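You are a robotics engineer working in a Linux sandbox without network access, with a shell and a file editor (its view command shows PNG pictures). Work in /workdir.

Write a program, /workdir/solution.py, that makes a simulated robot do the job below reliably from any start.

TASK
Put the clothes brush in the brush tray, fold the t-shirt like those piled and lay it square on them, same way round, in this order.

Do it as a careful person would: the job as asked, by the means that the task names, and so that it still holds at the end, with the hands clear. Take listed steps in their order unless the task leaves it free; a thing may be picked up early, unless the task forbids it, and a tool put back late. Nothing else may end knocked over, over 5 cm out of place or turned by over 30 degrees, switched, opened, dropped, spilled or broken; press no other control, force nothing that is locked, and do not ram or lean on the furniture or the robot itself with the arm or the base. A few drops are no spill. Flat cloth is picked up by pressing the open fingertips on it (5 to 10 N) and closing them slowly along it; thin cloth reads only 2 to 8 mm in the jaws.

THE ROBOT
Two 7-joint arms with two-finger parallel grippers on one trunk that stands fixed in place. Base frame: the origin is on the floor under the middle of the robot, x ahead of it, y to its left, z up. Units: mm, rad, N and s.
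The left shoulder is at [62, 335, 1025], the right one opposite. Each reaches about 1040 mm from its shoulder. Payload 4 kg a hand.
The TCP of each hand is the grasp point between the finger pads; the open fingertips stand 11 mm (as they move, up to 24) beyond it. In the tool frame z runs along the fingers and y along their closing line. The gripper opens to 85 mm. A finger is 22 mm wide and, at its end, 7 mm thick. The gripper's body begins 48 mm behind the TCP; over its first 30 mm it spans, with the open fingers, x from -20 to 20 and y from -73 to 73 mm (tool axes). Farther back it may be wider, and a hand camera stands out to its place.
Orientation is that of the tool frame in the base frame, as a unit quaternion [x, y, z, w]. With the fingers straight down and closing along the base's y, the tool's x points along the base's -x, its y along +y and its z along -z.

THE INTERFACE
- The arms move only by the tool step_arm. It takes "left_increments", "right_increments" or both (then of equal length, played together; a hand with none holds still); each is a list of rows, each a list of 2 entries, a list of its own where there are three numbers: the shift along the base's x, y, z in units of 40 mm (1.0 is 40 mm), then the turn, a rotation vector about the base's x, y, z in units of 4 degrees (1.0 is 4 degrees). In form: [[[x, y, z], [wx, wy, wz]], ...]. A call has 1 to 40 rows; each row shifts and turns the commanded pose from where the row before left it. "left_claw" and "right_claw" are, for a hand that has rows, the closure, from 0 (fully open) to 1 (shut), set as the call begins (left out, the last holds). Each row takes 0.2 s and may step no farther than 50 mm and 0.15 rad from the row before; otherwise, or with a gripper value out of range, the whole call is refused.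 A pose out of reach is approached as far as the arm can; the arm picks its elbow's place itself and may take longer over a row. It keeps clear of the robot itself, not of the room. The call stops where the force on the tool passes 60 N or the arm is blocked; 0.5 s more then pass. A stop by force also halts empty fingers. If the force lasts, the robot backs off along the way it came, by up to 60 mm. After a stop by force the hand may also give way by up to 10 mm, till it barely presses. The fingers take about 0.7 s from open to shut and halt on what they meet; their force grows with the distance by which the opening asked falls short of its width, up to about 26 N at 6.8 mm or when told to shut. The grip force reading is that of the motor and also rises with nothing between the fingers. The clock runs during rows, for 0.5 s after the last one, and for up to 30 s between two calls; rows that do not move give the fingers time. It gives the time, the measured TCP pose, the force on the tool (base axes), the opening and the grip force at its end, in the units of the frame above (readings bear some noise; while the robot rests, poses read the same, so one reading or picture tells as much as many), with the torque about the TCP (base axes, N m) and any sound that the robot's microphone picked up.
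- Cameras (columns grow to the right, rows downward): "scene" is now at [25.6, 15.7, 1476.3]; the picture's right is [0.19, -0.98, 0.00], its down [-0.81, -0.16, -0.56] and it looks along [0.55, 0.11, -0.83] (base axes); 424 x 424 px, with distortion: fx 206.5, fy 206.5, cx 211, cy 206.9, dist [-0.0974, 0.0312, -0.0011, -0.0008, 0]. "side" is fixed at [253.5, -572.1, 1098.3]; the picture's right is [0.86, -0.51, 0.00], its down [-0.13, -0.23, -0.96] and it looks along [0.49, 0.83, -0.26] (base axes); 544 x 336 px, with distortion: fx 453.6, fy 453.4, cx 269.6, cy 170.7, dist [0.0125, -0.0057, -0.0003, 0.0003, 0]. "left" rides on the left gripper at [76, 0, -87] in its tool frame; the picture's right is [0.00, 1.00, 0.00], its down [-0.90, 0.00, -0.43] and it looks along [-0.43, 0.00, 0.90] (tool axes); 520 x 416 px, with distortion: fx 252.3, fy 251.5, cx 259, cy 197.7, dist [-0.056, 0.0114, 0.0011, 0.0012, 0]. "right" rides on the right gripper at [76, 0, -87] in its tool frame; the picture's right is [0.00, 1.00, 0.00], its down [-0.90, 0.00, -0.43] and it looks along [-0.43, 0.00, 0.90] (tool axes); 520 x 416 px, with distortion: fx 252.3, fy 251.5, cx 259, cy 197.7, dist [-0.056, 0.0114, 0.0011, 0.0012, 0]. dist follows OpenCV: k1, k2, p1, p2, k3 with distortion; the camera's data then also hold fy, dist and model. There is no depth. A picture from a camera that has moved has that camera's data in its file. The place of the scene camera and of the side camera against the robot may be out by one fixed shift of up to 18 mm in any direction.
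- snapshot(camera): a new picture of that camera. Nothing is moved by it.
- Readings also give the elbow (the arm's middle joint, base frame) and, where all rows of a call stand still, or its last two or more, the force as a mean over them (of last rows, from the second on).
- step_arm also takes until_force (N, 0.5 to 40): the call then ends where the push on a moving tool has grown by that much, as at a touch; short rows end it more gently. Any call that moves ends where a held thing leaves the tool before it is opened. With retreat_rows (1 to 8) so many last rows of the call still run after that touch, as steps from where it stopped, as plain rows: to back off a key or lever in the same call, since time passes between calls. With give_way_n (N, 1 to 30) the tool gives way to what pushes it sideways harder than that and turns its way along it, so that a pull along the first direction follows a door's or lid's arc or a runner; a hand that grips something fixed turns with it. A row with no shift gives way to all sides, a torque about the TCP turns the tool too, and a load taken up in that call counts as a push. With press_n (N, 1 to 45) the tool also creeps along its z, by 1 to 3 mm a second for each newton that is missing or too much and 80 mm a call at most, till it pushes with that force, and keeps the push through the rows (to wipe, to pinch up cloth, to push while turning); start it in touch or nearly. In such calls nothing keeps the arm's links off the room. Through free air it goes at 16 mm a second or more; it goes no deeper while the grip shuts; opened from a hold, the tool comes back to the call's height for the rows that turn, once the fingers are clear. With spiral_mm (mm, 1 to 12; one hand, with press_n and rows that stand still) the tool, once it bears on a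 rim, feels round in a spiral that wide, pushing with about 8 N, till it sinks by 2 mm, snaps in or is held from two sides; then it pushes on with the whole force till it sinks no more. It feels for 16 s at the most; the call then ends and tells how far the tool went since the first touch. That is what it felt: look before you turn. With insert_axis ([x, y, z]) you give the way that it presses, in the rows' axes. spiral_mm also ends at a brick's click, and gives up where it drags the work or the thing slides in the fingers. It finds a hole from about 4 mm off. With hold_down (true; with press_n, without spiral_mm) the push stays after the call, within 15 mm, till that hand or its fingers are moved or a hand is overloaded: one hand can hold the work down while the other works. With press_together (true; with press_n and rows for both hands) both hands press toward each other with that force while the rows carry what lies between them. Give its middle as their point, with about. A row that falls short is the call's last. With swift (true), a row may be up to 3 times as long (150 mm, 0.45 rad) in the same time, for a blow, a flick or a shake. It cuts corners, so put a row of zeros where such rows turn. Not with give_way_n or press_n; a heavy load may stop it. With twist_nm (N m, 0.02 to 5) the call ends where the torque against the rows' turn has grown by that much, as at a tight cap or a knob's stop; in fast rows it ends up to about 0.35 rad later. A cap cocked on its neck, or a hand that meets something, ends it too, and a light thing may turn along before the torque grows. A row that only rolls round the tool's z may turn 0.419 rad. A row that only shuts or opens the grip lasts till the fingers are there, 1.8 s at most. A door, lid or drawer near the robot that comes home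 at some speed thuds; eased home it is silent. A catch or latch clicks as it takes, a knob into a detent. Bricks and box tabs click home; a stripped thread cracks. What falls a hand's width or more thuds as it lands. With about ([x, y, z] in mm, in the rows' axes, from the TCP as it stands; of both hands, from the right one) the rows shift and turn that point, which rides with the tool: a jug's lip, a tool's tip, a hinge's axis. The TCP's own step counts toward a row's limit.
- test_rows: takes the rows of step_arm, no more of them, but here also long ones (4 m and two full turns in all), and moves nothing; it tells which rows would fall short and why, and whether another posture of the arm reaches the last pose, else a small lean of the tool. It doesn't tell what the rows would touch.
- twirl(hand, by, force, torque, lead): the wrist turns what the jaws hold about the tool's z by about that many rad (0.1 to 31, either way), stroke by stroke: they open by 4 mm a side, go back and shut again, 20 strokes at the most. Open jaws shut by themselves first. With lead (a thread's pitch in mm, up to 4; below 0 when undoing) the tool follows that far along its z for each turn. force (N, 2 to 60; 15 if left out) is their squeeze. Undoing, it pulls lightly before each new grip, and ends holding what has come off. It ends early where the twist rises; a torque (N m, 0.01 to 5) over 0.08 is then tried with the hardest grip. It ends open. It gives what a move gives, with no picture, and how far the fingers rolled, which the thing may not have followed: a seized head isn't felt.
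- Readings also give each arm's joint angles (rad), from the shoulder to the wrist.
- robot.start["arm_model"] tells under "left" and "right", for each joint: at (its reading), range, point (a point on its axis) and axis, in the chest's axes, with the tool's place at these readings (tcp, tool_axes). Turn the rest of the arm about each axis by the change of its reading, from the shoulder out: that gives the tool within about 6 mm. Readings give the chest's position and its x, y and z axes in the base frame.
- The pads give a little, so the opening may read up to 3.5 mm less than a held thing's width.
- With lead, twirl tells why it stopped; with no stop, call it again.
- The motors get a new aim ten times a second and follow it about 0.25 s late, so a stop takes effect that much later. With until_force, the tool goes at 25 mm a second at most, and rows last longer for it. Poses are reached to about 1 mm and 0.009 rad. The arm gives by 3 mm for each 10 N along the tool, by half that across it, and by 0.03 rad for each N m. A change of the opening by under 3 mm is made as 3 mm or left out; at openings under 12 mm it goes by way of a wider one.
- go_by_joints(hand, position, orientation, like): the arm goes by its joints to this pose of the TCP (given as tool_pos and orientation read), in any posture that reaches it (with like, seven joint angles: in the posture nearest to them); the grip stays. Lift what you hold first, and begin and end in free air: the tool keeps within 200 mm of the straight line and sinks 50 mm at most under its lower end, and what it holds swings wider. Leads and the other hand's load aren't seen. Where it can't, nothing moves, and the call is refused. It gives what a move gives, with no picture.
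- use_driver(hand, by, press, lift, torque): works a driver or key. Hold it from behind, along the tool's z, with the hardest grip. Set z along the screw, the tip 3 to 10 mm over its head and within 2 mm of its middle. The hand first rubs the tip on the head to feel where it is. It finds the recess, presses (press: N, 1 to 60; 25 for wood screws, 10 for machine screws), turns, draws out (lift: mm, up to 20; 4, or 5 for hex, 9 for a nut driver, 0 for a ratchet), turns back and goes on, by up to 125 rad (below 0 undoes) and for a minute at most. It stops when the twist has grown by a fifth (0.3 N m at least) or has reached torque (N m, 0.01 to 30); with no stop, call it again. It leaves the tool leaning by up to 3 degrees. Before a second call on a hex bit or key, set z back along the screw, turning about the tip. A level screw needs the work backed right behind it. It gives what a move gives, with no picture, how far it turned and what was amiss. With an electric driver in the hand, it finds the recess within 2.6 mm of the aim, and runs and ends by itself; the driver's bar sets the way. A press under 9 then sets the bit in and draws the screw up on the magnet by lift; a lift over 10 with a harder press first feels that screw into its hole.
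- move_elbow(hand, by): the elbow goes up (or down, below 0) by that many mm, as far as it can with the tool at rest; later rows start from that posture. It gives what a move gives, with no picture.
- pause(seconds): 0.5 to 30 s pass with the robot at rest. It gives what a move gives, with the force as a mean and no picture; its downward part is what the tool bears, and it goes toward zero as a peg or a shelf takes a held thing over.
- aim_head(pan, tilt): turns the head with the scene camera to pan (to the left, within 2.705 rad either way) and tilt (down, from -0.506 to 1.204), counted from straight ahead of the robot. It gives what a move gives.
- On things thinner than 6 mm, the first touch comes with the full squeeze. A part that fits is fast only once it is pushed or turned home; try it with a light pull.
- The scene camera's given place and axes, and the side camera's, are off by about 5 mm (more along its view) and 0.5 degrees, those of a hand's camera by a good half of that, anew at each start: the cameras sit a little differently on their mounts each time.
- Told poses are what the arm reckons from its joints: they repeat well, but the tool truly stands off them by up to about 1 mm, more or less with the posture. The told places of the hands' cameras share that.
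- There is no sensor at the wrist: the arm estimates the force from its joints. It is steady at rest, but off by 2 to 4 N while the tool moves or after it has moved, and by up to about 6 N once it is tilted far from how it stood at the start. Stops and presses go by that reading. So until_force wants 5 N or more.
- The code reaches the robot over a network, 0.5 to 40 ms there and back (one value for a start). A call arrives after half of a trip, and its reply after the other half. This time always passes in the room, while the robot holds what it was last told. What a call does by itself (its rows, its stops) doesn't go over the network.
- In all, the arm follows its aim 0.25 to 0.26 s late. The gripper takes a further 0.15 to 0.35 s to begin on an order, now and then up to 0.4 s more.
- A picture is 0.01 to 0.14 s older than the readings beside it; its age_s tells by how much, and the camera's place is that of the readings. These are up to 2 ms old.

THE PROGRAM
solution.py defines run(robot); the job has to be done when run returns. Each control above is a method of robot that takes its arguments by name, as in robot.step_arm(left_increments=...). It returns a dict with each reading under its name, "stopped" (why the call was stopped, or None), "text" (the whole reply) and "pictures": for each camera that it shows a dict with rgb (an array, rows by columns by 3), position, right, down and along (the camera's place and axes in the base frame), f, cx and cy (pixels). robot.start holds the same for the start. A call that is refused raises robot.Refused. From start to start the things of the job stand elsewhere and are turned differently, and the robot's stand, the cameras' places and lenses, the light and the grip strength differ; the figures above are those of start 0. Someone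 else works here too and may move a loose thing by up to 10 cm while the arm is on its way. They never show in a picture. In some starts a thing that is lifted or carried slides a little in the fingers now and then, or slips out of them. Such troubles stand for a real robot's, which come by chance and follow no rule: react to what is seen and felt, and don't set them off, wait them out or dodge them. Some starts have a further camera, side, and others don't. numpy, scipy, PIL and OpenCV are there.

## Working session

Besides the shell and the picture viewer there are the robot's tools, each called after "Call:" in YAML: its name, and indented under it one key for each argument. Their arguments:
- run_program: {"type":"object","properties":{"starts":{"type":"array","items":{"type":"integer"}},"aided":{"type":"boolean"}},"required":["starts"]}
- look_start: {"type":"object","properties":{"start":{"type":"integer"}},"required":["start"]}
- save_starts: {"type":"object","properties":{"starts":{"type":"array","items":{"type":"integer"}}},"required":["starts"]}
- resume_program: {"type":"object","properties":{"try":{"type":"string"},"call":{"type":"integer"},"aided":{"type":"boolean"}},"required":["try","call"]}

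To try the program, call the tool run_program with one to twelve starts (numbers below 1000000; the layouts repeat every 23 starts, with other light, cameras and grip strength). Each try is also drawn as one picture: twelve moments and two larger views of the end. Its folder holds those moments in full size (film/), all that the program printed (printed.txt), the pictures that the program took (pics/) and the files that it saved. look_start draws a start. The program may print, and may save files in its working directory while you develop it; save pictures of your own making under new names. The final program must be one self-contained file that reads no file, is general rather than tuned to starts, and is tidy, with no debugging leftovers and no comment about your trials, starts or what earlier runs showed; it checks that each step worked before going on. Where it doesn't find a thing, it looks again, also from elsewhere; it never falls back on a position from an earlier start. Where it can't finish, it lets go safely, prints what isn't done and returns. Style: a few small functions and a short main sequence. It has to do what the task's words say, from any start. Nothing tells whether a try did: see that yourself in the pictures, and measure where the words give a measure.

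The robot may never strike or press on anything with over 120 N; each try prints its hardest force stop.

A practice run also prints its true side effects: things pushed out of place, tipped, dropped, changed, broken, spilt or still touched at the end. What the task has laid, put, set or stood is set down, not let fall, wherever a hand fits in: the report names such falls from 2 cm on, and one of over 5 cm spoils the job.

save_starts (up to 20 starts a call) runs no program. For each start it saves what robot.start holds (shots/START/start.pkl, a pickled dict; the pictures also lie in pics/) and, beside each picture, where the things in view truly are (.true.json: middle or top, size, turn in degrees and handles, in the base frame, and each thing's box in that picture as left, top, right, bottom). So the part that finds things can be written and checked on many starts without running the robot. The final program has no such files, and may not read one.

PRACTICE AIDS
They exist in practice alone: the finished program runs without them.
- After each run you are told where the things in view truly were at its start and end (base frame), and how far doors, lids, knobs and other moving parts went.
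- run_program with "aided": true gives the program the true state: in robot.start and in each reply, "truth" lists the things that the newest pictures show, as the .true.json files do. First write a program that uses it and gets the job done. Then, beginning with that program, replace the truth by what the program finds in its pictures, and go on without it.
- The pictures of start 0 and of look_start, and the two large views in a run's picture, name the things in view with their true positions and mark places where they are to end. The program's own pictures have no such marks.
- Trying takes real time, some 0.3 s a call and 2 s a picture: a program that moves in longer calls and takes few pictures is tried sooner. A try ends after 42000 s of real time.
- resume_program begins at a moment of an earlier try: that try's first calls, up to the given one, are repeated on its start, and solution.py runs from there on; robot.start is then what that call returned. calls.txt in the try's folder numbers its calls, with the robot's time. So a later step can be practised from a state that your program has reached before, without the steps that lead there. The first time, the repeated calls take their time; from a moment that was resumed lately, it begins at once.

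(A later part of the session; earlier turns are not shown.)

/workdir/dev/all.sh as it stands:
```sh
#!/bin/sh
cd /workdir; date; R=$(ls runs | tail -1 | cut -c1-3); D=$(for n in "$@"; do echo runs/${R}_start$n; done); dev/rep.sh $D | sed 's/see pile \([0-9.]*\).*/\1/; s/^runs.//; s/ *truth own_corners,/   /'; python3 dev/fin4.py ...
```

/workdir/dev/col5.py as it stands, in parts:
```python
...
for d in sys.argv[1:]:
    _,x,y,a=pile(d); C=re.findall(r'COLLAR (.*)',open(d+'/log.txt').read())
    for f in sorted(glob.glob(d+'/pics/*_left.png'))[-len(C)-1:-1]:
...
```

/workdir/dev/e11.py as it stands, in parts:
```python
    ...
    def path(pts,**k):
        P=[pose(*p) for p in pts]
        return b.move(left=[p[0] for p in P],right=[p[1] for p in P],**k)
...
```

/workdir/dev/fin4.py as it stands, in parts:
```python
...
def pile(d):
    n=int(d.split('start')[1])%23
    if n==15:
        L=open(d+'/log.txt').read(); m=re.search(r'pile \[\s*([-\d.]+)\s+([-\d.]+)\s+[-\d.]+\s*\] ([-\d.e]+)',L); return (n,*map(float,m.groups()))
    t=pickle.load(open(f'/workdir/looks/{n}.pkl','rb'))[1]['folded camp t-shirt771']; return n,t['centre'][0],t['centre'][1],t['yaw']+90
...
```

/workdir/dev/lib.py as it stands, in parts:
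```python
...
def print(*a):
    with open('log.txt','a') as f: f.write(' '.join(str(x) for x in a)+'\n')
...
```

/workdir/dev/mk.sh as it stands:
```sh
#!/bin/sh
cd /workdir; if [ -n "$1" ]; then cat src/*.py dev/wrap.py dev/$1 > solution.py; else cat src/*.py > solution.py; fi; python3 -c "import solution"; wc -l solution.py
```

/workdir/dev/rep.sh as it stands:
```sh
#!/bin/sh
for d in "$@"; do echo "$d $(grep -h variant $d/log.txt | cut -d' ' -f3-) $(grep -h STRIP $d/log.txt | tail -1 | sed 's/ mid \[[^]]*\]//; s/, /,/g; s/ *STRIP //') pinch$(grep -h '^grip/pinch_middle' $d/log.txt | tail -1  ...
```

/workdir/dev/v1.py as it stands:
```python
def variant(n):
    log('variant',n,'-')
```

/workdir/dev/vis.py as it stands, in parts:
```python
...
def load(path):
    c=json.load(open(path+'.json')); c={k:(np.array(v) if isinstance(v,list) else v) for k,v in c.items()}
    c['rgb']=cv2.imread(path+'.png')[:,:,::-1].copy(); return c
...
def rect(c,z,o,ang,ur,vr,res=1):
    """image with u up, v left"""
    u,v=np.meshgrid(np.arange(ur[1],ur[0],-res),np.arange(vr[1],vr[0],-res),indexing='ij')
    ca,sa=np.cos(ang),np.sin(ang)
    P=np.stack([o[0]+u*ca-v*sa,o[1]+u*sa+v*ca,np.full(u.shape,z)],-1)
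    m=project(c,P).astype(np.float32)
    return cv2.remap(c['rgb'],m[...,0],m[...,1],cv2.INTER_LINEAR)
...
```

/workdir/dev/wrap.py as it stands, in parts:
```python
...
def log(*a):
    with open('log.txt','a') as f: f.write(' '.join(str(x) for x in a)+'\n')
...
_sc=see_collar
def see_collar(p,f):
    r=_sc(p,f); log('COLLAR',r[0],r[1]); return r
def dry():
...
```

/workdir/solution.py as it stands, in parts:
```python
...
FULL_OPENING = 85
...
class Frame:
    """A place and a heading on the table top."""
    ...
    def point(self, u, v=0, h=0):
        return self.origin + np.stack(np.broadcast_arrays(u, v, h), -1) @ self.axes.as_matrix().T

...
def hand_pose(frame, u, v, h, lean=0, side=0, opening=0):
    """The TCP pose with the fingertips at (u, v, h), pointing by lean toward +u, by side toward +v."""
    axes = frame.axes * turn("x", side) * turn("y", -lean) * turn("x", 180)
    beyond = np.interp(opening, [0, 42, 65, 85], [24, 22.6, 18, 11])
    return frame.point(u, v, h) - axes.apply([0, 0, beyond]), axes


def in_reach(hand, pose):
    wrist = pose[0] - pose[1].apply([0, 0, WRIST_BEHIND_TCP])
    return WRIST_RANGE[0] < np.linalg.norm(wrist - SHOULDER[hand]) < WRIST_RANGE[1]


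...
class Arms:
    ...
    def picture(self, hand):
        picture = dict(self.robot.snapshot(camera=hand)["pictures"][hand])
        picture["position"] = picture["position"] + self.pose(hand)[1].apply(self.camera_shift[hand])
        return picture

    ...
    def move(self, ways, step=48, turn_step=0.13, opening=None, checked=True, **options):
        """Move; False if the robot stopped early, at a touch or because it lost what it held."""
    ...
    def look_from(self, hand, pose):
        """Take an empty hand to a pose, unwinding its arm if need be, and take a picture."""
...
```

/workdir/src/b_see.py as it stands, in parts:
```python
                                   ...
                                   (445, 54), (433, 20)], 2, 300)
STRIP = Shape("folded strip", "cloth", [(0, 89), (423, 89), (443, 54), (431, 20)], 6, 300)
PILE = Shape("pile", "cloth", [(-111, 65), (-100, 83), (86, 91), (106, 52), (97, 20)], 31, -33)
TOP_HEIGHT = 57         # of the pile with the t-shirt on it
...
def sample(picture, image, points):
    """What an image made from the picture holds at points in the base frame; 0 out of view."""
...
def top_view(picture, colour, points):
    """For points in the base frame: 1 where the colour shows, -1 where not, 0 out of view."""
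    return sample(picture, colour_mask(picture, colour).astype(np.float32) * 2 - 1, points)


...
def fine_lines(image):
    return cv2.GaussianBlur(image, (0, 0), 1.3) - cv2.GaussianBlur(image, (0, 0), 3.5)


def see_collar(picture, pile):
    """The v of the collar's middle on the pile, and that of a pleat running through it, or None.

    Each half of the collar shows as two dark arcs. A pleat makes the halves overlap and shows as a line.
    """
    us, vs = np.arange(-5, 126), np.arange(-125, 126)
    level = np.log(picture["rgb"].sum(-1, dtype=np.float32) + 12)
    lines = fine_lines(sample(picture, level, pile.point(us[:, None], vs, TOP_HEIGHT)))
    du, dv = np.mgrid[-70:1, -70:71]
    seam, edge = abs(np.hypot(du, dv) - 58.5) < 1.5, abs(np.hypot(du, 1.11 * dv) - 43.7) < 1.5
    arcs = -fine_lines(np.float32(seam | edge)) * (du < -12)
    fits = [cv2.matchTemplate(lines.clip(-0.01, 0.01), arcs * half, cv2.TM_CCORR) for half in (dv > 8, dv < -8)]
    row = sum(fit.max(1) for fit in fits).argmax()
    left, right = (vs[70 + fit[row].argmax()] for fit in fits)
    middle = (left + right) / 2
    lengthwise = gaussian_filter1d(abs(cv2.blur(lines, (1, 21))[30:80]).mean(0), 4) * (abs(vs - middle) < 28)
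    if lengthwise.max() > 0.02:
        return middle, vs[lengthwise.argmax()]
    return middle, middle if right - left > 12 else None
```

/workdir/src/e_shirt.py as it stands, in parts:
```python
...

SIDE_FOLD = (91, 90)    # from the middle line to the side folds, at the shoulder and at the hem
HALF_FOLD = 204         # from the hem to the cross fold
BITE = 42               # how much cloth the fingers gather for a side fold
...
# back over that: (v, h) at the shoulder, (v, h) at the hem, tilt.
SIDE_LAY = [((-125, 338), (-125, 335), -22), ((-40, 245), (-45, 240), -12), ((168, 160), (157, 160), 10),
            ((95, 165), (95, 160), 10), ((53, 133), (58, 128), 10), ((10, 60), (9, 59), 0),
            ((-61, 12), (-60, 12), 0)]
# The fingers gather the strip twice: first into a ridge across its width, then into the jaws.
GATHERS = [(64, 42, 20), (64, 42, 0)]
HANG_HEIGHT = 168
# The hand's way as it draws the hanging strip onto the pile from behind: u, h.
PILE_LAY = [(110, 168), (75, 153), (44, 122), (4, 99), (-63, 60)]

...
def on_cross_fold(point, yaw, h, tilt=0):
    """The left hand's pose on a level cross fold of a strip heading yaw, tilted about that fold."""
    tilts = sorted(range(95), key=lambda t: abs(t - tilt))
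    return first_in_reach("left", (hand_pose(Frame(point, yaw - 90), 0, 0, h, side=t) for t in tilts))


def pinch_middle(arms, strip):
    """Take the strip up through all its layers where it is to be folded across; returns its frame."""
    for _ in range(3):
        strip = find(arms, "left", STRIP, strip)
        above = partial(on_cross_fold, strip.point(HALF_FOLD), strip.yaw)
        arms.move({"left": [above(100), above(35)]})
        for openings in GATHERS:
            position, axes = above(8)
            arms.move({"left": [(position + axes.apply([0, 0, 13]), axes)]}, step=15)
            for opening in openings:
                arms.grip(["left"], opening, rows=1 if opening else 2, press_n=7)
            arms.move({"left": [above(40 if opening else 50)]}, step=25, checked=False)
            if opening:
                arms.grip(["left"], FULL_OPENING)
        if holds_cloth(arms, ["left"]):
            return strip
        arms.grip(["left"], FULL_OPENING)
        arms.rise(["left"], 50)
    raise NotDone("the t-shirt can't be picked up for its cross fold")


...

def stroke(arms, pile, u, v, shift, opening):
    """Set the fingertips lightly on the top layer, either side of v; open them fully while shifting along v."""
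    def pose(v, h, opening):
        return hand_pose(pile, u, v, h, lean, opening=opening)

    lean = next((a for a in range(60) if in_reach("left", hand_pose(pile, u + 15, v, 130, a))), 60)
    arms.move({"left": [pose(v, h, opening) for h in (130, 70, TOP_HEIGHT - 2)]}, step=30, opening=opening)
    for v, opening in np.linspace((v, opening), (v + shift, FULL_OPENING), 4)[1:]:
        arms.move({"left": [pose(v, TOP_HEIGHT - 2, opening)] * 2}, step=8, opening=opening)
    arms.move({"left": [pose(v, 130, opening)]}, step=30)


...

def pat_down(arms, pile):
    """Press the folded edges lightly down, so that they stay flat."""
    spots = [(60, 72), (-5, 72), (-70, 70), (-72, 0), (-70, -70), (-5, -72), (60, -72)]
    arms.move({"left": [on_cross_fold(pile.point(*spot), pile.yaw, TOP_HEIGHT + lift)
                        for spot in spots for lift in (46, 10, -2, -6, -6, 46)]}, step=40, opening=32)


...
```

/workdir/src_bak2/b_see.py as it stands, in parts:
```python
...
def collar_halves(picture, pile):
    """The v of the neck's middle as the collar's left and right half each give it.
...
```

View /workdir/pics/c.png

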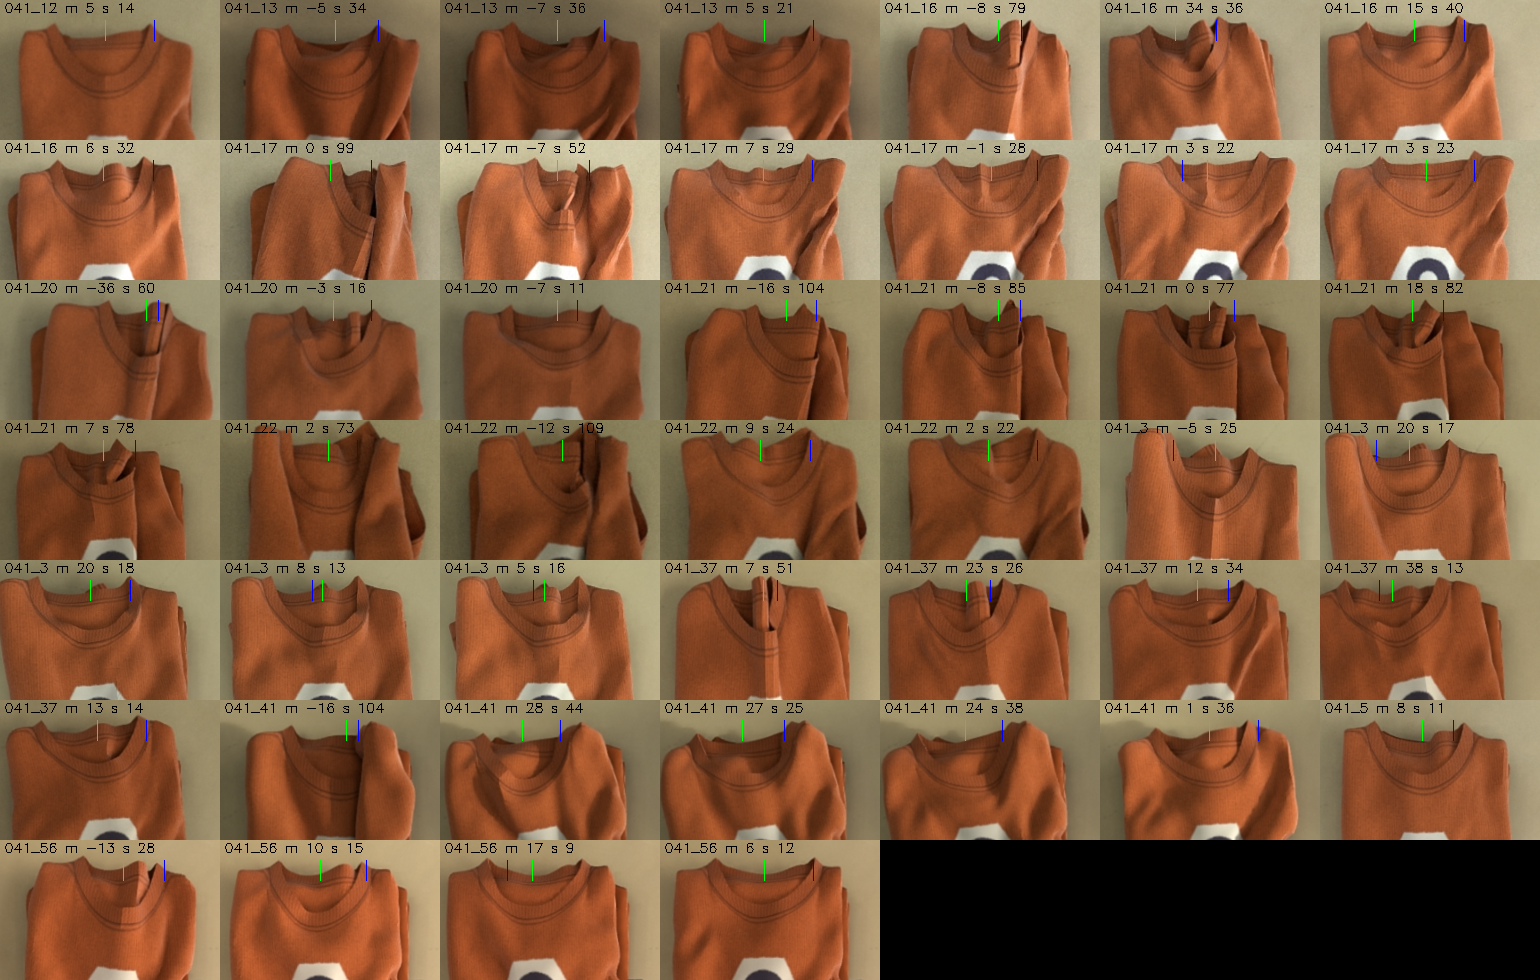

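```bash
cd /workdir && for n in 16 21 37; do echo $n; grep -h "^stroke\|COLLAR\|^pat" runs/041_start$n/log.txt | sed 's/.*F\(\[[^]]*\]\).*/\1/' | tr -d ' ' | tr '\n' ' ' | sed 's/COLLAR/\n C/g'; echo; done; grep -h "see pile" runs/041_start{16,37,41,3,20}/log.txt | cut -c1-80
```

```text
16

 C-9.5-33 [0.2,-0.8,2.2] [0.2,-0.7,2.3] [1.6,0.1,0.3] [1.3,-1.8,0.8] [0.1,0.5,-0.2] 
 C34.07 [-0.2,0.3,1.0] [0.7,-0.1,0.3] [0.7,1.0,-0.5] [1.3,1.4,0.0] [1.0,0.3,0.4] 
 C15.5None [-0.1,0.9,1.9] [0.8,0.9,0.9] [1.3,1.3,0.4] [1.6,1.5,0.3] [0.9,0.5,-0.2] 
 C5.5None [0.6,0.1,4.2] [0.2,0.2,0.2] 
21

 C-20.0-47 [0.6,0.3,4.7] [0.5,0.5,3.7] [-0.5,-1.0,1.9] [1.2,-1.4,0.9] [0.2,0.2,-1.1] 
 C-12.5-34 [0.2,1.1,2.4] [2.5,0.1,2.0] [0.9,-1.8,0.4] [0.6,1.2,-1.2] [-1.4,0.3,-1.1] 
 C-3.5-30 [-0.8,0.3,4.6] [0.8,0.1,2.4] [1.1,0.7,2.7] [0.2,-0.4,1.9] [-1.3,-0.4,-1.2] 
 C13.5-14 [1.1,-0.2,4.0] [0.7,1.5,5.0] [0.5,2.7,1.6] [-0.6,3.5,2.4] [-0.4,-1.2,-1.3] 
 C2.5-25 [0.7,0.3,1.7] [0.7,1.1,-1.5] 
37

 C1.0-6 [-1.7,2.0,2.8] [-0.2,-0.2,1.1] [-1.6,-0.1,2.3] [1.6,0.3,1.7] [-0.4,3.5,-2.2] 
 C17.0-2 [-1.1,-0.2,-0.2] [-0.4,2.4,-1.3] [-1.4,-0.2,-1.0] [0.7,0.3,-0.6] [-1.0,-0.6,-0.1] 
 C6.0-21 [-1.7,1.3,1.2] [0.4,-0.3,0.3] [-1.0,0.0,0.3] [-0.5,-2.4,2.5] [-1.9,1.0,-0.8] 
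 C31.5None [-1.0,1.4,2.0] [0.0,3.8,0.3] [-2.5,1.9,2.0] [-2.3,2.6,2.7] [0.6,-0.1,-2.7] 
 C6.5None [-1.0,-0.5,3.4] [0.3,1.3,0.7] 
  see pile 0.92 [628. 538.] -2.5 err [1. 1.] -1.5
  see pile 0.94 [628. 539.] -1.5 err [1. 2.] -0.5
  see pile 0.94 [629. 537.] -1.5 err [2. 0.] -0.5
  see pile 0.93 [625. 540.] -2.5 err [-2.1  3. ] -1.5
  see pile 0.94 [625. 538.] -2.5 err [-2.  1.] -1.5
  see pile 0.78 [629. 546.] 4.5 err [-0.3 -3. ] -1.5
  see pile 0.9 [653. 527.] 3.5 err [-4.6  5.3] -0.5
  see pile 0.93 [654. 527.] 4.5 err [-3.6  5.3] 0.5
  see pile 0.93 [656. 528.] 4.5 err [-1.6  6.1] 0.5
  see pile 0.92 [652. 522.] 4.5 err [-6.   0.4] 0.5
  see pile 0.93 [656. 524.] 4.5 err [-1.9  2.1] 0.5
  see pile 0.74 [666. 532.] 10.0 err [7.6 4. ] 2.0
  see pile 0.87 [688. 611.] -21.0 err [-0.8 -3.5] 0.0
  see pile 0.94 [689. 614.] -20.5 err [-0.9 -0.4] 0.5
  see pile 0.94 [688. 614.] -20.5 err [-1.9 -0.7] 0.5
  see pile 0.93 [691. 615.] -20.5 err [0.6 1.3] 0.5
  see pile 0.94 [690. 615.] -20.5 err [-0.4  0.9] 0.5
  see pile 0.83 [695. 615.] -15.5 err [ 4.1 -2.9] 2.5
  see pile 0.9 [647. 597.] 26.5 err [-3.1  0.5] -0.5
  see pile 0.93 [647. 597.] 26.5 err [-3.1  0.5] -0.5
  see pile 0.93 [648. 600.] 28.5 err [-0.9  2.7] 1.5
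  see pile 0.92 [648. 596.] 26.5 err [-2.7 -0.9] -0.5
  see pile 0.93 [650. 598.] 26.5 err [0. 0.] -0.5
  see pile 0.82 [656. 607.] 31.5 err [ 8.1 -0. ] 1.5
  see pile 0.9 [631. 598.] 7.0 err [-5.6 -3.2] -2.0
  see pile 0.94 [633. 599.] 7.5 err [-3.4 -2.5] -1.5
  see pile 0.94 [633. 601.] 7.5 err [-3.1 -0.5] -1.5
  see pile 0.93 [636. 598.] 7.5 err [-0.6 -4. ] -1.5
  see pile 0.94 [635. 601.] 7.5 err [-1.1 -0.8] -1.5
  see pile 0.77 [639. 602.] 10.0 err [ 3.2 -4.7] -1.0
```

```bash
cd /workdir && python3 - <<'E'
s=open('src/b_see.py').read()
s=s[:s.index('def see_collar')]+'''def collar_halves(lines, vs):
    """The v of the neck's middle as the collar's left and right half, two dark arcs each, give it."""
    du, dv = np.mgrid[-70:1, -70:71]
    seam, edge = abs(np.hypot(du, dv) - 58.5) < 1.5, abs(np.hypot(du, 1.11 * dv) - 43.7) < 1.5
    arcs = -fine_lines(np.float32(seam | edge)) * (du < -12)
    fits = [cv2.matchTemplate(lines.clip(-0.01, 0.01), arcs * half, cv2.TM_CCORR) for half in (dv > 8, dv < -8)]
    row = sum(fit.max(1) for fit in fits).argmax()
    return [vs[70 + fit[row].argmax()] for fit in fits]


def see_collar(picture, pile):
    """The v of the pile's middle, of the collar on it, and of a pleat through that collar, or None."""
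    vs = np.arange(-125, 126)
    points = pile.point(np.arange(-5, 126)[:, None], vs, TOP_HEIGHT)
    centre = np.average(vs, weights=(top_view(picture, "cloth", points[50:75]) > 0).mean(0) + 1e-6)
    lines = fine_lines(sample(picture, np.log(picture["rgb"].sum(-1, dtype=np.float32) + 12), points))
    left, right = collar_halves(lines, vs)
    collar = (left + right) / 2
    lengthwise = np.percentile(gaussian_filter1d(abs(cv2.blur(lines, (1, 15))), 4)[30:85], 35, axis=0)
    pleats = lengthwise - np.interp(abs(vs - collar), [18, 33, 45, 50], [0.022, 0.045, 0.045, 1])
    if pleats.max() > 0:
        return centre, collar, vs[pleats.argmax()]
    return centre, collar, collar if right - left > 14 else None


'''
s=s.replace('[(0, 89), (423, 89),','[(0, 87), (423, 87),')
open('src/b_see.py','w').write(s)
s=open('src/e_shirt.py').read()
s=s.replace("SIDE_FOLD = (91, 90)","SIDE_FOLD = (91, 90)").replace("((168, 160), (157, 160), 10)","((161, 160), (148, 160), 10)")
s=s.replace("HALF_FOLD = 204","HALF_FOLD = 212").replace("(4, 99), (-63, 60)]","(7, 100), (-57, 60)]")
s=s.replace('''# The fingers gather the strip twice: first into a ridge across its width, then into the jaws.
GATHERS = [(64, 42, 20), (64, 42, 0)]''','''# The fingers gather the strip twice, first with its sleeves into a ridge, then into the jaws: u, openings.
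GATHERS = [(HALF_FOLD + 5, (64, 42, 20)), (HALF_FOLD, (64, 42, 0))]''')
s=s.replace('''        for openings in GATHERS:
            position, axes = above(8)
''','''        for u, openings in GATHERS:
            position, axes = on_cross_fold(strip.point(u), strip.yaw, 8)
''')
a=s.index('def stroke'); b=s.index('def pat_down')
s=s[:a]+'''def stroke(arms, pile, u, v, h, shift, opening):
    """Set the fingertips lightly on the top layer, either side of v; open them fully while shifting along v."""
    def pose(v, h, opening):
        return hand_pose(pile, u, v, h, lean, opening=opening)

    lean = next((a for a in range(60) if in_reach("left", hand_pose(pile, u + 15, v, 130, a))), 60)
    arms.move({"left": [pose(v, height, opening) for height in (130, h + 15, h)]}, step=30, opening=opening)
    for v, opening in np.linspace((v, opening), (v + shift, FULL_OPENING), 4)[1:]:
        arms.move({"left": [pose(v, h, opening)] * 2}, step=8, opening=opening)
    arms.move({"left": [pose(v, 130, opening)]}, step=30)


def smooth_top(arms, pile):
    """Spread the top layer till it lies flat, then draw it by its side till the collar is in the middle."""
    spreads = [(50, TOP_HEIGHT - 2), (72, TOP_HEIGHT - 4), (45, TOP_HEIGHT - 5)]
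    for _ in range(6):
        centre, collar, pleat = see_collar(arms.look_from("left", hand_pose(pile, -10, 0, 150, lean=30)), pile)
        offset, side = collar - centre, np.sign(collar - centre)
        if pleat is not None and spreads:
            u, h = spreads.pop(0)
            stroke(arms, pile, u, 0.8 * pleat, h, 0.2 * pleat - 0.4 * offset, 28)
        elif abs(offset) > 7:
            stroke(arms, pile, 50, collar - 15 * side, TOP_HEIGHT - 2, -offset - 7 * side, FULL_OPENING)
        else:
            return


'''+s[b:]
open('src/e_shirt.py','w').write(s)
s=open('dev/wrap.py').read().replace("log('COLLAR',r[0],r[1])","log('COLLAR','%d/%d'%(round(r[0]),r[1]),r[2])"); open('dev/wrap.py','w').write(s)
E
dev/mk.sh v1.py; python3 - <<'E'
import sys,glob; sys.path.insert(0,'/workdir/dev'); sys.path.insert(0,'/workdir')
import os; os.chdir('/workdir')
from vis import *; from fin4 import pile
import solution as S
for d in sorted(glob.glob('runs/041*')):
    _,x,y,a=pile(d); print(d,S._sc(load(sorted(glob.glob(d+'/pics/*_left.png'))[-2][:-4]),S.Frame((x,y),a)))
E
```

```text
647 solution.py
runs/041_start12 (np.float64(5.257215053815365), np.float64(5.0), None)
runs/041_start13 (np.float64(5.421292644059532), np.float64(5.5), None)
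runs/041_start16 (np.float64(16.561226446814963), np.float64(6.5), None)
runs/041_start17 (np.float64(13.914056991405944), np.float64(3.5), None)
runs/041_start20 (np.float64(-0.8605691715546508), np.float64(-7.5), None)
runs/041_start21 (np.float64(10.698192853059014), np.float64(7.0), np.int64(-24))
runs/041_start22 (np.float64(-4.639666484502405), np.float64(2.0), None)
runs/041_start3 (np.float64(11.023138658827357), np.float64(5.5), None)
runs/041_start37 (np.float64(15.322254493731602), np.float64(13.0), None)
runs/041_start41 (np.float64(3.2810623476091205), np.float64(1.0), None)
runs/041_start5 (np.float64(4.898055512034301), np.float64(8.0), None)
runs/041_start56 (np.float64(9.159500235055317), np.float64(6.0), None)
```

```bash
cd /workdir && python3 - <<'E'
s=open('src/e_shirt.py').read()
s=s.replace("        offset, side = collar - centre, np.sign(collar - centre)\n","        offset = collar - centre / 2\n")
s=s.replace("""            stroke(arms, pile, 50, collar - 15 * side, TOP_HEIGHT - 2, -offset - 7 * side, FULL_OPENING)""","""            side = np.sign(offset)
            stroke(arms, pile, 50, collar - 15 * side, TOP_HEIGHT - 2, -offset - 7 * side, FULL_OPENING)""")
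open('src/e_shirt.py','w').write(s)
E
dev/mk.sh v1.py; cat > dev/fin6.py <<'E'
import sys,glob,re,numpy as np,cv2,os
sys.path.insert(0,'dev'); from vis import *; from fin4 import pile
# as laid and at the end
ims=[]
for d in sys.argv[1:]:
    n,x,y,a=pile(d); C=re.findall(r'COLLAR (.*)',open(d+'/log.txt').read()); F=sorted(glob.glob(d+'/pics/*_left.png'))
    for f in (F[-len(C)-1],F[-1]):
        im=rect(load(f[:-4]),797,(x,y),np.radians(a),(-135,145),(-115,115),1.15)[...,::-1].copy()
        cv2.rectangle(im,(18,26),(182,226),(0,255,0),1)
        cv2.putText(im,d[9:].replace('start','')+(' end' if f==F[-1] else ' laid'),(4,14),0,0.45,(255,255,255),1); ims.append(im)
while len(ims)%8: ims.append(ims[0]*0)
cv2.imwrite('pics/f.png',np.vstack([np.hstack(ims[i:i+8]) for i in range(0,len(ims),8)]))
E
sed -i 's#python3 dev/fin4.py pics/f.png 6 1#python3 dev/fin6.py#' dev/all.sh
```

```text
648 solution.py
```

Call:
run_program:
  starts: [37,41,56,3,16,17,20,21,22,44,51,64]
  aided: true

```text
start 37: the program ran to its end; ended at 168 s after 88 calls; force stops 0; side effects: none; picture: runs/042_start37/film.png
truly, at the start (base frame, mm): clothes brush middle [688.0, -88.0, 754.0], turned 13.0 degrees; brush tray top [720.0, -232.0, 744.0], turned -34.0 degrees; orange camp t-shirt middle [760.0, 140.0, 742.0], its own corners (two of the hem, then the upper outer ends) [[531.0, 310.0, 742.0], [526.0, -23.0, 742.0], [871.0, -114.0, 743.0], [879.0, 391.0, 743.0]], the middle of its top edge [963.0, 137.0, 742.0], 100% lying open; brush tray middle [720.0, -232.0, 754.0], turned -34.0 degrees
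truly, at the end (base frame, mm): clothes brush middle [721.0, -232.0, 758.0], turned -33.0 degrees; brush tray top [720.0, -232.0, 744.0], turned -34.0 degrees; orange camp t-shirt middle [638.0, 523.0, 796.0], its own corners (two of the hem, then the upper outer ends) [[736.0, 527.0, 787.0], [741.0, 527.0, 802.0], [660.0, 588.0, 797.0], [675.0, 460.0, 789.0]], the middle of its top edge [748.0, 541.0, 807.0], 24% lying open; folded camp t-shirt middle [658.0, 522.0, 771.0], turned -86.0 degrees; folded camp t-shirt middle [660.0, 517.0, 750.0], turned -88.0 degrees; brush tray middle [720.0, -232.0, 754.0], turned -34.0 degrees

start 41: the program ran to its end; ended at 186 s after 100 calls; force stops 0; side effects: none; picture: runs/042_start41/film.png
truly, at the start (base frame, mm): clothes brush middle [625.0, -28.0, 754.0], turned -8.0 degrees; brush tray top [631.0, -175.0, 744.0], turned 39.0 degrees; orange camp t-shirt middle [767.0, 203.0, 742.0], its own corners (two of the hem, then the upper outer ends) [[536.0, 369.0, 742.0], [535.0, 36.0, 742.0], [882.0, -50.0, 743.0], [882.0, 455.0, 743.0]], the middle of its top edge [970.0, 203.0, 742.0], 100% lying open; brush tray middle [631.0, -175.0, 754.0], turned 39.0 degrees
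truly, at the end (base frame, mm): clothes brush middle [633.0, -174.0, 758.0], turned 39.0 degrees; brush tray top [631.0, -175.0, 744.0], turned 39.0 degrees; orange camp t-shirt middle [675.0, 621.0, 794.0], its own corners (two of the hem, then the upper outer ends) [[767.0, 607.0, 797.0], [769.0, 557.0, 791.0], [721.0, 671.0, 800.0], [683.0, 546.0, 791.0]], the middle of its top edge [776.0, 588.0, 787.0], 26% lying open; folded camp t-shirt middle [690.0, 614.0, 771.0], turned -111.0 degrees; folded camp t-shirt middle [685.0, 611.0, 750.0], turned -114.0 degrees; brush tray middle [631.0, -175.0, 754.0], turned 39.0 degrees

start 56: the program ran to its end; ended at 175 s after 93 calls; force stops 0; side effects: none; picture: runs/042_start56/film.png
truly, at the start (base frame, mm): clothes brush middle [693.0, 130.0, 754.0], turned -8.0 degrees; brush tray top [665.0, -57.0, 744.0], turned 47.0 degrees; orange camp t-shirt middle [731.0, 349.0, 742.0], its own corners (two of the hem, then the upper outer ends) [[475.0, 475.0, 742.0], [531.0, 147.0, 742.0], [887.0, 120.0, 743.0], [802.0, 617.0, 743.0]], the middle of its top edge [931.0, 383.0, 742.0], 100% lying open; brush tray middle [665.0, -57.0, 754.0], turned 47.0 degrees
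truly, at the end (base frame, mm): clothes brush middle [665.0, -56.0, 758.0], turned 48.0 degrees; brush tray top [665.0, -57.0, 744.0], turned 47.0 degrees; orange camp t-shirt middle [548.0, 697.0, 795.0], its own corners (two of the hem, then the upper outer ends) [[640.0, 721.0, 801.0], [651.0, 700.0, 791.0], [568.0, 763.0, 799.0], [590.0, 633.0, 787.0]], the middle of its top edge [656.0, 708.0, 804.0], 25% lying open; folded camp t-shirt middle [563.0, 695.0, 771.0], turned -83.0 degrees; folded camp t-shirt middle [563.0, 684.0, 750.0], turned -86.0 degrees; brush tray middle [665.0, -57.0, 754.0], turned 47.0 degrees

start 3: the program ran to its end; ended at 189 s after 108 calls; force stops 0; side effects: none; picture: runs/042_start3/film.png
truly, at the start (base frame, mm): clothes brush middle [636.0, -42.0, 754.0], turned 30.0 degrees; brush tray top [724.0, -218.0, 744.0], turned 23.0 degrees; orange camp t-shirt middle [757.0, 196.0, 742.0], its own corners (two of the hem, then the upper outer ends) [[501.0, 323.0, 742.0], [554.0, -5.0, 742.0], [910.0, -35.0, 743.0], [830.0, 463.0, 743.0]], the middle of its top edge [957.0, 228.0, 742.0], 100% lying open; brush tray middle [724.0, -218.0, 754.0], turned 23.0 degrees
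truly, at the end (base frame, mm): clothes brush middle [724.0, -214.0, 758.0], turned 24.0 degrees; brush tray top [723.0, -217.0, 744.0], turned 23.0 degrees; orange camp t-shirt middle [642.0, 596.0, 794.0], its own corners (two of the hem, then the upper outer ends) [[733.0, 650.0, 797.0], [739.0, 628.0, 800.0], [634.0, 662.0, 796.0], [690.0, 572.0, 790.0]], the middle of its top edge [735.0, 641.0, 802.0], 25% lying open; folded camp t-shirt middle [650.0, 598.0, 771.0], turned -63.0 degrees; folded camp t-shirt middle [652.0, 594.0, 750.0], turned -65.0 degrees; brush tray middle [723.0, -217.0, 754.0], turned 23.0 degrees

start 16: the program ran to its end; ended at 189 s after 108 calls; force stops 0; side effects: none; picture: runs/042_start16/film.png
truly, at the start (base frame, mm): clothes brush middle [708.0, -63.0, 754.0], turned -11.0 degrees; brush tray top [637.0, -230.0, 744.0], turned 21.0 degrees; orange camp t-shirt middle [757.0, 180.0, 742.0], its own corners (two of the hem, then the upper outer ends) [[517.0, 335.0, 742.0], [533.0, 3.0, 742.0], [883.0, -67.0, 743.0], [860.0, 437.0, 743.0]], the middle of its top edge [959.0, 189.0, 742.0], 100% lying open; folded camp t-shirt middle [627.0, 537.0, 771.0], turned -91.0 degrees; brush tray middle [637.0, -230.0, 754.0], turned 21.0 degrees; folded camp t-shirt middle [626.0, 525.0, 750.0], turned -94.0 degrees
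truly, at the end (base frame, mm): clothes brush middle [638.0, -230.0, 758.0], turned 22.0 degrees; brush tray top [637.0, -230.0, 744.0], turned 21.0 degrees; orange camp t-shirt middle [612.0, 539.0, 795.0], its own corners (two of the hem, then the upper outer ends) [[712.0, 546.0, 808.0], [732.0, 525.0, 799.0], [642.0, 591.0, 795.0], [637.0, 466.0, 784.0]], the middle of its top edge [716.0, 535.0, 812.0], 25% lying open; folded camp t-shirt middle [627.0, 537.0, 771.0], turned -91.0 degrees; folded camp t-shirt middle [626.0, 525.0, 750.0], turned -94.0 degrees; brush tray middle [637.0, -230.0, 754.0], turned 21.0 degrees

start 17: the program ran to its end; ended at 199 s after 112 calls; force stops 0; side effects: none; picture: runs/042_start17/film.png
truly, at the start (base frame, mm): clothes brush middle [655.0, -91.0, 754.0], turned 2.0 degrees; brush tray top [654.0, -212.0, 744.0], turned -10.0 degrees; orange camp t-shirt middle [738.0, 186.0, 742.0], its own corners (two of the hem, then the upper outer ends) [[495.0, 336.0, 742.0], [519.0, 4.0, 742.0], [870.0, -57.0, 743.0], [835.0, 446.0, 743.0]], the middle of its top edge [940.0, 201.0, 742.0], 100% lying open; brush tray middle [654.0, -212.0, 754.0], turned -10.0 degrees
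truly, at the end (base frame, mm): clothes brush middle [658.0, -212.0, 758.0], turned -10.0 degrees; brush tray top [654.0, -212.0, 744.0], turned -10.0 degrees; orange camp t-shirt middle [670.0, 570.0, 796.0], its own corners (two of the hem, then the upper outer ends) [[773.0, 542.0, 792.0], [732.0, 453.0, 794.0], [727.0, 581.0, 799.0], [657.0, 494.0, 786.0]], the middle of its top edge [779.0, 554.0, 797.0], 25% lying open; folded camp t-shirt middle [686.0, 574.0, 771.0], turned -106.0 degrees; folded camp t-shirt middle [681.0, 569.0, 750.0], turned -109.0 degrees; brush tray middle [654.0, -212.0, 754.0], turned -10.0 degrees

start 20: the program ran to its end; ended at 174 s after 93 calls; force stops 0; side effects: none; picture: runs/042_start20/film.png
truly, at the start (base frame, mm): clothes brush middle [597.0, -10.0, 754.0], turned 10.0 degrees; brush tray top [675.0, -140.0, 744.0], turned 17.0 degrees; orange camp t-shirt middle [730.0, 231.0, 742.0], its own corners (two of the hem, then the upper outer ends) [[479.0, 366.0, 742.0], [522.0, 35.0, 742.0], [877.0, -4.0, 743.0], [811.0, 496.0, 743.0]], the middle of its top edge [931.0, 258.0, 742.0], 100% lying open; brush tray middle [675.0, -140.0, 754.0], turned 17.0 degrees; folded camp t-shirt middle [636.0, 602.0, 771.0], turned -81.0 degrees; folded camp t-shirt middle [636.0, 594.0, 750.0], turned -84.0 degrees
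truly, at the end (base frame, mm): clothes brush middle [676.0, -139.0, 758.0], turned 17.0 degrees; brush tray top [675.0, -140.0, 744.0], turned 17.0 degrees; orange camp t-shirt middle [621.0, 595.0, 795.0], its own corners (two of the hem, then the upper outer ends) [[713.0, 601.0, 803.0], [755.0, 580.0, 790.0], [643.0, 654.0, 799.0], [656.0, 521.0, 788.0]], the middle of its top edge [728.0, 616.0, 797.0], 25% lying open; folded camp t-shirt middle [636.0, 602.0, 771.0], turned -81.0 degrees; folded camp t-shirt middle [636.0, 594.0, 750.0], turned -84.0 degrees; brush tray middle [675.0, -140.0, 754.0], turned 17.0 degrees

start 21: the program ran to its end; ended at 177 s after 100 calls; force stops 0; side effects: none; picture: runs/042_start21/film.png
truly, at the start (base frame, mm): clothes brush middle [676.0, -89.0, 754.0], turned -1.0 degrees; brush tray top [682.0, -225.0, 744.0], turned -5.0 degrees; orange camp t-shirt middle [746.0, 174.0, 742.0], its own corners (two of the hem, then the upper outer ends) [[490.0, 300.0, 742.0], [544.0, -28.0, 742.0], [900.0, -56.0, 743.0], [817.0, 442.0, 743.0]], the middle of its top edge [945.0, 207.0, 742.0], 100% lying open; brush tray middle [682.0, -225.0, 754.0], turned -5.0 degrees
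truly, at the end (base frame, mm): clothes brush middle [684.0, -225.0, 758.0], turned -6.0 degrees; brush tray top [682.0, -225.0, 744.0], turned -5.0 degrees; orange camp t-shirt middle [689.0, 577.0, 794.0], its own corners (two of the hem, then the upper outer ends) [[781.0, 573.0, 798.0], [801.0, 581.0, 794.0], [698.0, 645.0, 796.0], [739.0, 521.0, 789.0]], the middle of its top edge [798.0, 595.0, 805.0], 25% lying open; folded camp t-shirt middle [704.0, 580.0, 771.0], turned -82.0 degrees; folded camp t-shirt middle [704.0, 570.0, 750.0], turned -84.0 degrees; brush tray middle [682.0, -225.0, 754.0], turned -5.0 degrees

start 22: the program ran to its end; ended at 177 s after 93 calls; force stops 0; side effects: none; picture: runs/042_start22/film.png
truly, at the start (base frame, mm): clothes brush middle [677.0, 38.0, 754.0], turned -9.0 degrees; brush tray top [673.0, -84.0, 744.0], turned 17.0 degrees; orange camp t-shirt middle [719.0, 303.0, 742.0], its own corners (two of the hem, then the upper outer ends) [[454.0, 411.0, 742.0], [532.0, 87.0, 742.0], [889.0, 84.0, 743.0], [771.0, 575.0, 743.0]], the middle of its top edge [916.0, 350.0, 742.0], 100% lying open; brush tray middle [673.0, -84.0, 754.0], turned 17.0 degrees
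truly, at the end (base frame, mm): clothes brush middle [674.0, -81.0, 758.0], turned 17.0 degrees; brush tray top [673.0, -84.0, 744.0], turned 17.0 degrees; orange camp t-shirt middle [574.0, 707.0, 795.0], its own corners (two of the hem, then the upper outer ends) [[666.0, 725.0, 801.0], [695.0, 689.0, 796.0], [590.0, 770.0, 798.0], [618.0, 644.0, 790.0]], the middle of its top edge [680.0, 739.0, 794.0], 25% lying open; folded camp t-shirt middle [591.0, 711.0, 771.0], turned -79.0 degrees; folded camp t-shirt middle [592.0, 699.0, 750.0], turned -82.0 degrees; brush tray middle [673.0, -84.0, 754.0], turned 17.0 degrees

start 44: the program ran to its end; ended at 169 s after 93 calls; force stops 0; side effects: none; picture: runs/042_start44/film.png
truly, at the start (base frame, mm): clothes brush middle [676.0, -89.0, 754.0], turned -1.0 degrees; brush tray top [682.0, -225.0, 744.0], turned -5.0 degrees; orange camp t-shirt middle [746.0, 174.0, 742.0], its own corners (two of the hem, then the upper outer ends) [[490.0, 300.0, 742.0], [544.0, -28.0, 742.0], [900.0, -56.0, 743.0], [817.0, 442.0, 743.0]], the middle of its top edge [945.0, 207.0, 742.0], 100% lying open; brush tray middle [682.0, -225.0, 754.0], turned -5.0 degrees
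truly, at the end (base frame, mm): clothes brush middle [684.0, -224.0, 758.0], turned -6.0 degrees; brush tray top [682.0, -225.0, 744.0], turned -5.0 degrees; orange camp t-shirt middle [688.0, 580.0, 794.0], its own corners (two of the hem, then the upper outer ends) [[780.0, 597.0, 803.0], [800.0, 588.0, 797.0], [699.0, 650.0, 802.0], [733.0, 517.0, 790.0]], the middle of its top edge [793.0, 603.0, 809.0], 25% lying open; folded camp t-shirt middle [704.0, 580.0, 771.0], turned -82.0 degrees; folded camp t-shirt middle [704.0, 570.0, 750.0], turned -84.0 degrees; brush tray middle [682.0, -225.0, 754.0], turned -5.0 degrees

start 51: the program ran to its end; ended at 159 s after 86 calls; force stops 0; side effects: none; picture: runs/042_start51/film.png
truly, at the start (base frame, mm): clothes brush middle [650.0, -92.0, 754.0], turned -6.0 degrees; brush tray top [682.0, -252.0, 744.0], turned -4.0 degrees; orange camp t-shirt middle [744.0, 159.0, 742.0], its own corners (two of the hem, then the upper outer ends) [[491.0, 291.0, 742.0], [539.0, -39.0, 742.0], [894.0, -75.0, 743.0], [822.0, 425.0, 743.0]], the middle of its top edge [945.0, 187.0, 742.0], 100% lying open; brush tray middle [682.0, -252.0, 754.0], turned -4.0 degrees
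truly, at the end (base frame, mm): clothes brush middle [683.0, -252.0, 758.0], turned -4.0 degrees; brush tray top [682.0, -252.0, 744.0], turned -4.0 degrees; orange camp t-shirt middle [639.0, 531.0, 794.0], its own corners (two of the hem, then the upper outer ends) [[741.0, 552.0, 808.0], [753.0, 537.0, 799.0], [656.0, 594.0, 797.0], [671.0, 461.0, 787.0]], the middle of its top edge [744.0, 547.0, 811.0], 25% lying open; folded camp t-shirt middle [656.0, 536.0, 771.0], turned -79.0 degrees; folded camp t-shirt middle [657.0, 528.0, 750.0], turned -82.0 degrees; brush tray middle [682.0, -252.0, 754.0], turned -4.0 degrees

start 64: the program ran to its end; ended at 175 s after 93 calls; force stops 0; side effects: none; picture: runs/042_start64/film.png
truly, at the start (base frame, mm): clothes brush middle [625.0, -28.0, 754.0], turned -8.0 degrees; brush tray top [631.0, -175.0, 744.0], turned 39.0 degrees; orange camp t-shirt middle [767.0, 203.0, 742.0], its own corners (two of the hem, then the upper outer ends) [[536.0, 369.0, 742.0], [535.0, 36.0, 742.0], [882.0, -50.0, 743.0], [882.0, 455.0, 743.0]], the middle of its top edge [970.0, 203.0, 742.0], 100% lying open; brush tray middle [631.0, -175.0, 754.0], turned 39.0 degrees
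truly, at the end (base frame, mm): clothes brush middle [632.0, -173.0, 758.0], turned 39.0 degrees; brush tray top [631.0, -175.0, 744.0], turned 39.0 degrees; orange camp t-shirt middle [674.0, 621.0, 794.0], its own corners (two of the hem, then the upper outer ends) [[764.0, 599.0, 801.0], [766.0, 580.0, 794.0], [725.0, 673.0, 797.0], [678.0, 540.0, 786.0]], the middle of its top edge [783.0, 586.0, 798.0], 26% lying open; folded camp t-shirt middle [690.0, 614.0, 771.0], turned -111.0 degrees; folded camp t-shirt middle [685.0, 611.0, 750.0], turned -114.0 degrees; brush tray middle [631.0, -175.0, 754.0], turned 39.0 degrees
```

```bash
cd /workdir && dev/all.sh 37 41 56 3 16 17 20 21 22 44 51 64
```

```text
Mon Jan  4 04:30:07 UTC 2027
042_start37 - w [166,170,174,175,172,172,173] u -2 445 logo 3.0 flaps [[8,5,2],[3,-21,2],[349,61,8],[344,-75,1],[430,0,2]] 761.0 pinch w7.9 
   [[78,0,47],[83,-1,62],[7,66,57],[13,-63,49]] neck,[91,13,67] centre,[-20,2,56] 814.0 0.24  -1/5;   0.75
042_start41 - w [171,170,172,172,170,171,169] u 3 479 logo 2.9 flaps [[4,8,2],[4,-24,2],[343,56,6],[340,-72,1],[429,4,2]] 762.0 pinch w7.6 
   [[74,21,57],[94,-25,51],[9,64,60],[18,-66,51]] neck,[90,7,47] centre,[-17,1,54] 812.0 0.26  5/11 27; 3/7 -14; 2/-5;   0.86
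042_start56 - w [166,170,172,173,169,168,167] u 2 479 logo 2.5 flaps [[7,6,2],[0,-20,2],[345,65,9],[339,-75,1],[430,-2,2]] 762.0 pinch w7.3 
   [[80,16,61],[88,-6,51],[13,67,59],[19,-65,47]] neck,[94,2,64] centre,[-15,4,55] 814.0 0.25  0/-5 -23; 0/2;   0.9
042_start3 - w [172,173,174,174,173,172,173] u -1 444 logo 3.2 flaps [[5,7,2],[3,-19,1],[345,63,10],[341,-68,1],[430,9,2]] 762.0 pinch w7.3 
   [[98,9,57],[93,-14,60],[15,64,56],[24,-41,50]] neck,[95,0,62] centre,[-8,2,54] 814.0 0.25  1/2 -24; -4/-7;   0.81
042_start16 - w [165,166,169,172,167,170,166] u 1 479 logo 4.8 flaps [[5,1,2],[5,-25,2],[347,56,6],[341,-78,1],[431,7,2]] 762.0 pinch w7.6 
   [[85,10,68],[105,-10,59],[14,54,55],[11,-71,44]] neck,[89,0,72] centre,[-15,2,55] 819.0 0.25  2/1 1.5; -2/-4;   0.84
042_start17 - w [170,168,166,170,170,173,175] u 2 438 logo 14.8 flaps [[-5,9,2],[12,-28,1],[370,27,6],[328,-90,1],[428,18,2]] 763.0 pinch w7.9 
   [[92,-7,52],[78,-104,54],[37,18,59],[-6,-85,46]] neck,[95,6,57] centre,[-14,-8,56] 822.0 0.25  0/26; -11/6; -17/-4;   0.77
042_start20 - w [170,170,171,170,167,169,168] u 0 445 logo 6.5 flaps [[2,8,2],[6,-20,1],[350,55,7],[334,-79,1],[431,11,2]] 764.0 pinch w8.0 
   [[76,-13,63],[114,-40,50],[15,50,59],[7,-83,48]] neck,[93,-1,57] centre,[-16,-5,55] 820.0 0.25  0/8; -4/-3;   0.8
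042_start21 - w [161,164,170,172,170,172,171] u 1 441 logo 3.0 flaps [[9,-3,2],[0,-19,1],[340,64,6],[348,-72,1],[431,-3,2]] 761.0 pinch w7.3 
   [[75,-18,58],[96,-13,54],[3,65,56],[26,-63,49]] neck,[95,2,65] centre,[-15,-1,54] 815.0 0.25  0/7 -15; 3/10; -1/-1;   0.84
042_start22 - w [171,170,171,172,170,169,168] u 1 443 logo 4.9 flaps [[4,8,2],[5,-23,1],[345,55,5],[337,-76,1],[431,7,2]] 763.0 pinch w8.0 
   [[76,-1,61],[98,-41,56],[10,58,58],[14,-71,50]] neck,[93,11,54] centre,[-17,-1,55] 820.0 0.25  4/12 -8; 2/5;   0.83
042_start44 - w [164,165,166,166,165,167,164] u 3 440 logo 1.7 flaps [[6,1,2],[3,-22,2],[346,67,13],[340,-76,1],[431,0,2]] 763.0 pinch w7.6 
   [[78,6,63],[96,-5,57],[5,70,62],[20,-66,50]] neck,[91,10,69] centre,[-16,2,54] 810.0 0.25  6/16 9; 7/9;   0.84
042_start51 - w [168,171,174,175,171,172,172] u -1 446 logo 2.9 flaps [[3,3,2],[0,-22,2],[344,59,8],[333,-74,1],[428,0,2]] 762.0 pinch w7.7 
   [[86,-1,68],[95,-18,59],[11,57,57],[0,-76,47]] neck,[88,-6,71] centre,[-18,-2,54] 815.0 0.25  -2/-6;   0.77
042_start64 - w [172,173,172,173,173,171,169] u -4 447 logo 3.6 flaps [[7,2,2],[2,-24,2],[346,66,11],[338,-78,1],[432,0,2]] 762.0 pinch w7.6 
   [[74,13,61],[83,-5,54],[12,68,57],[15,-73,46]] neck,[97,7,58] centre,[-17,1,54] 811.0 0.26  1/6 -12; 3/8;   0.74
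```

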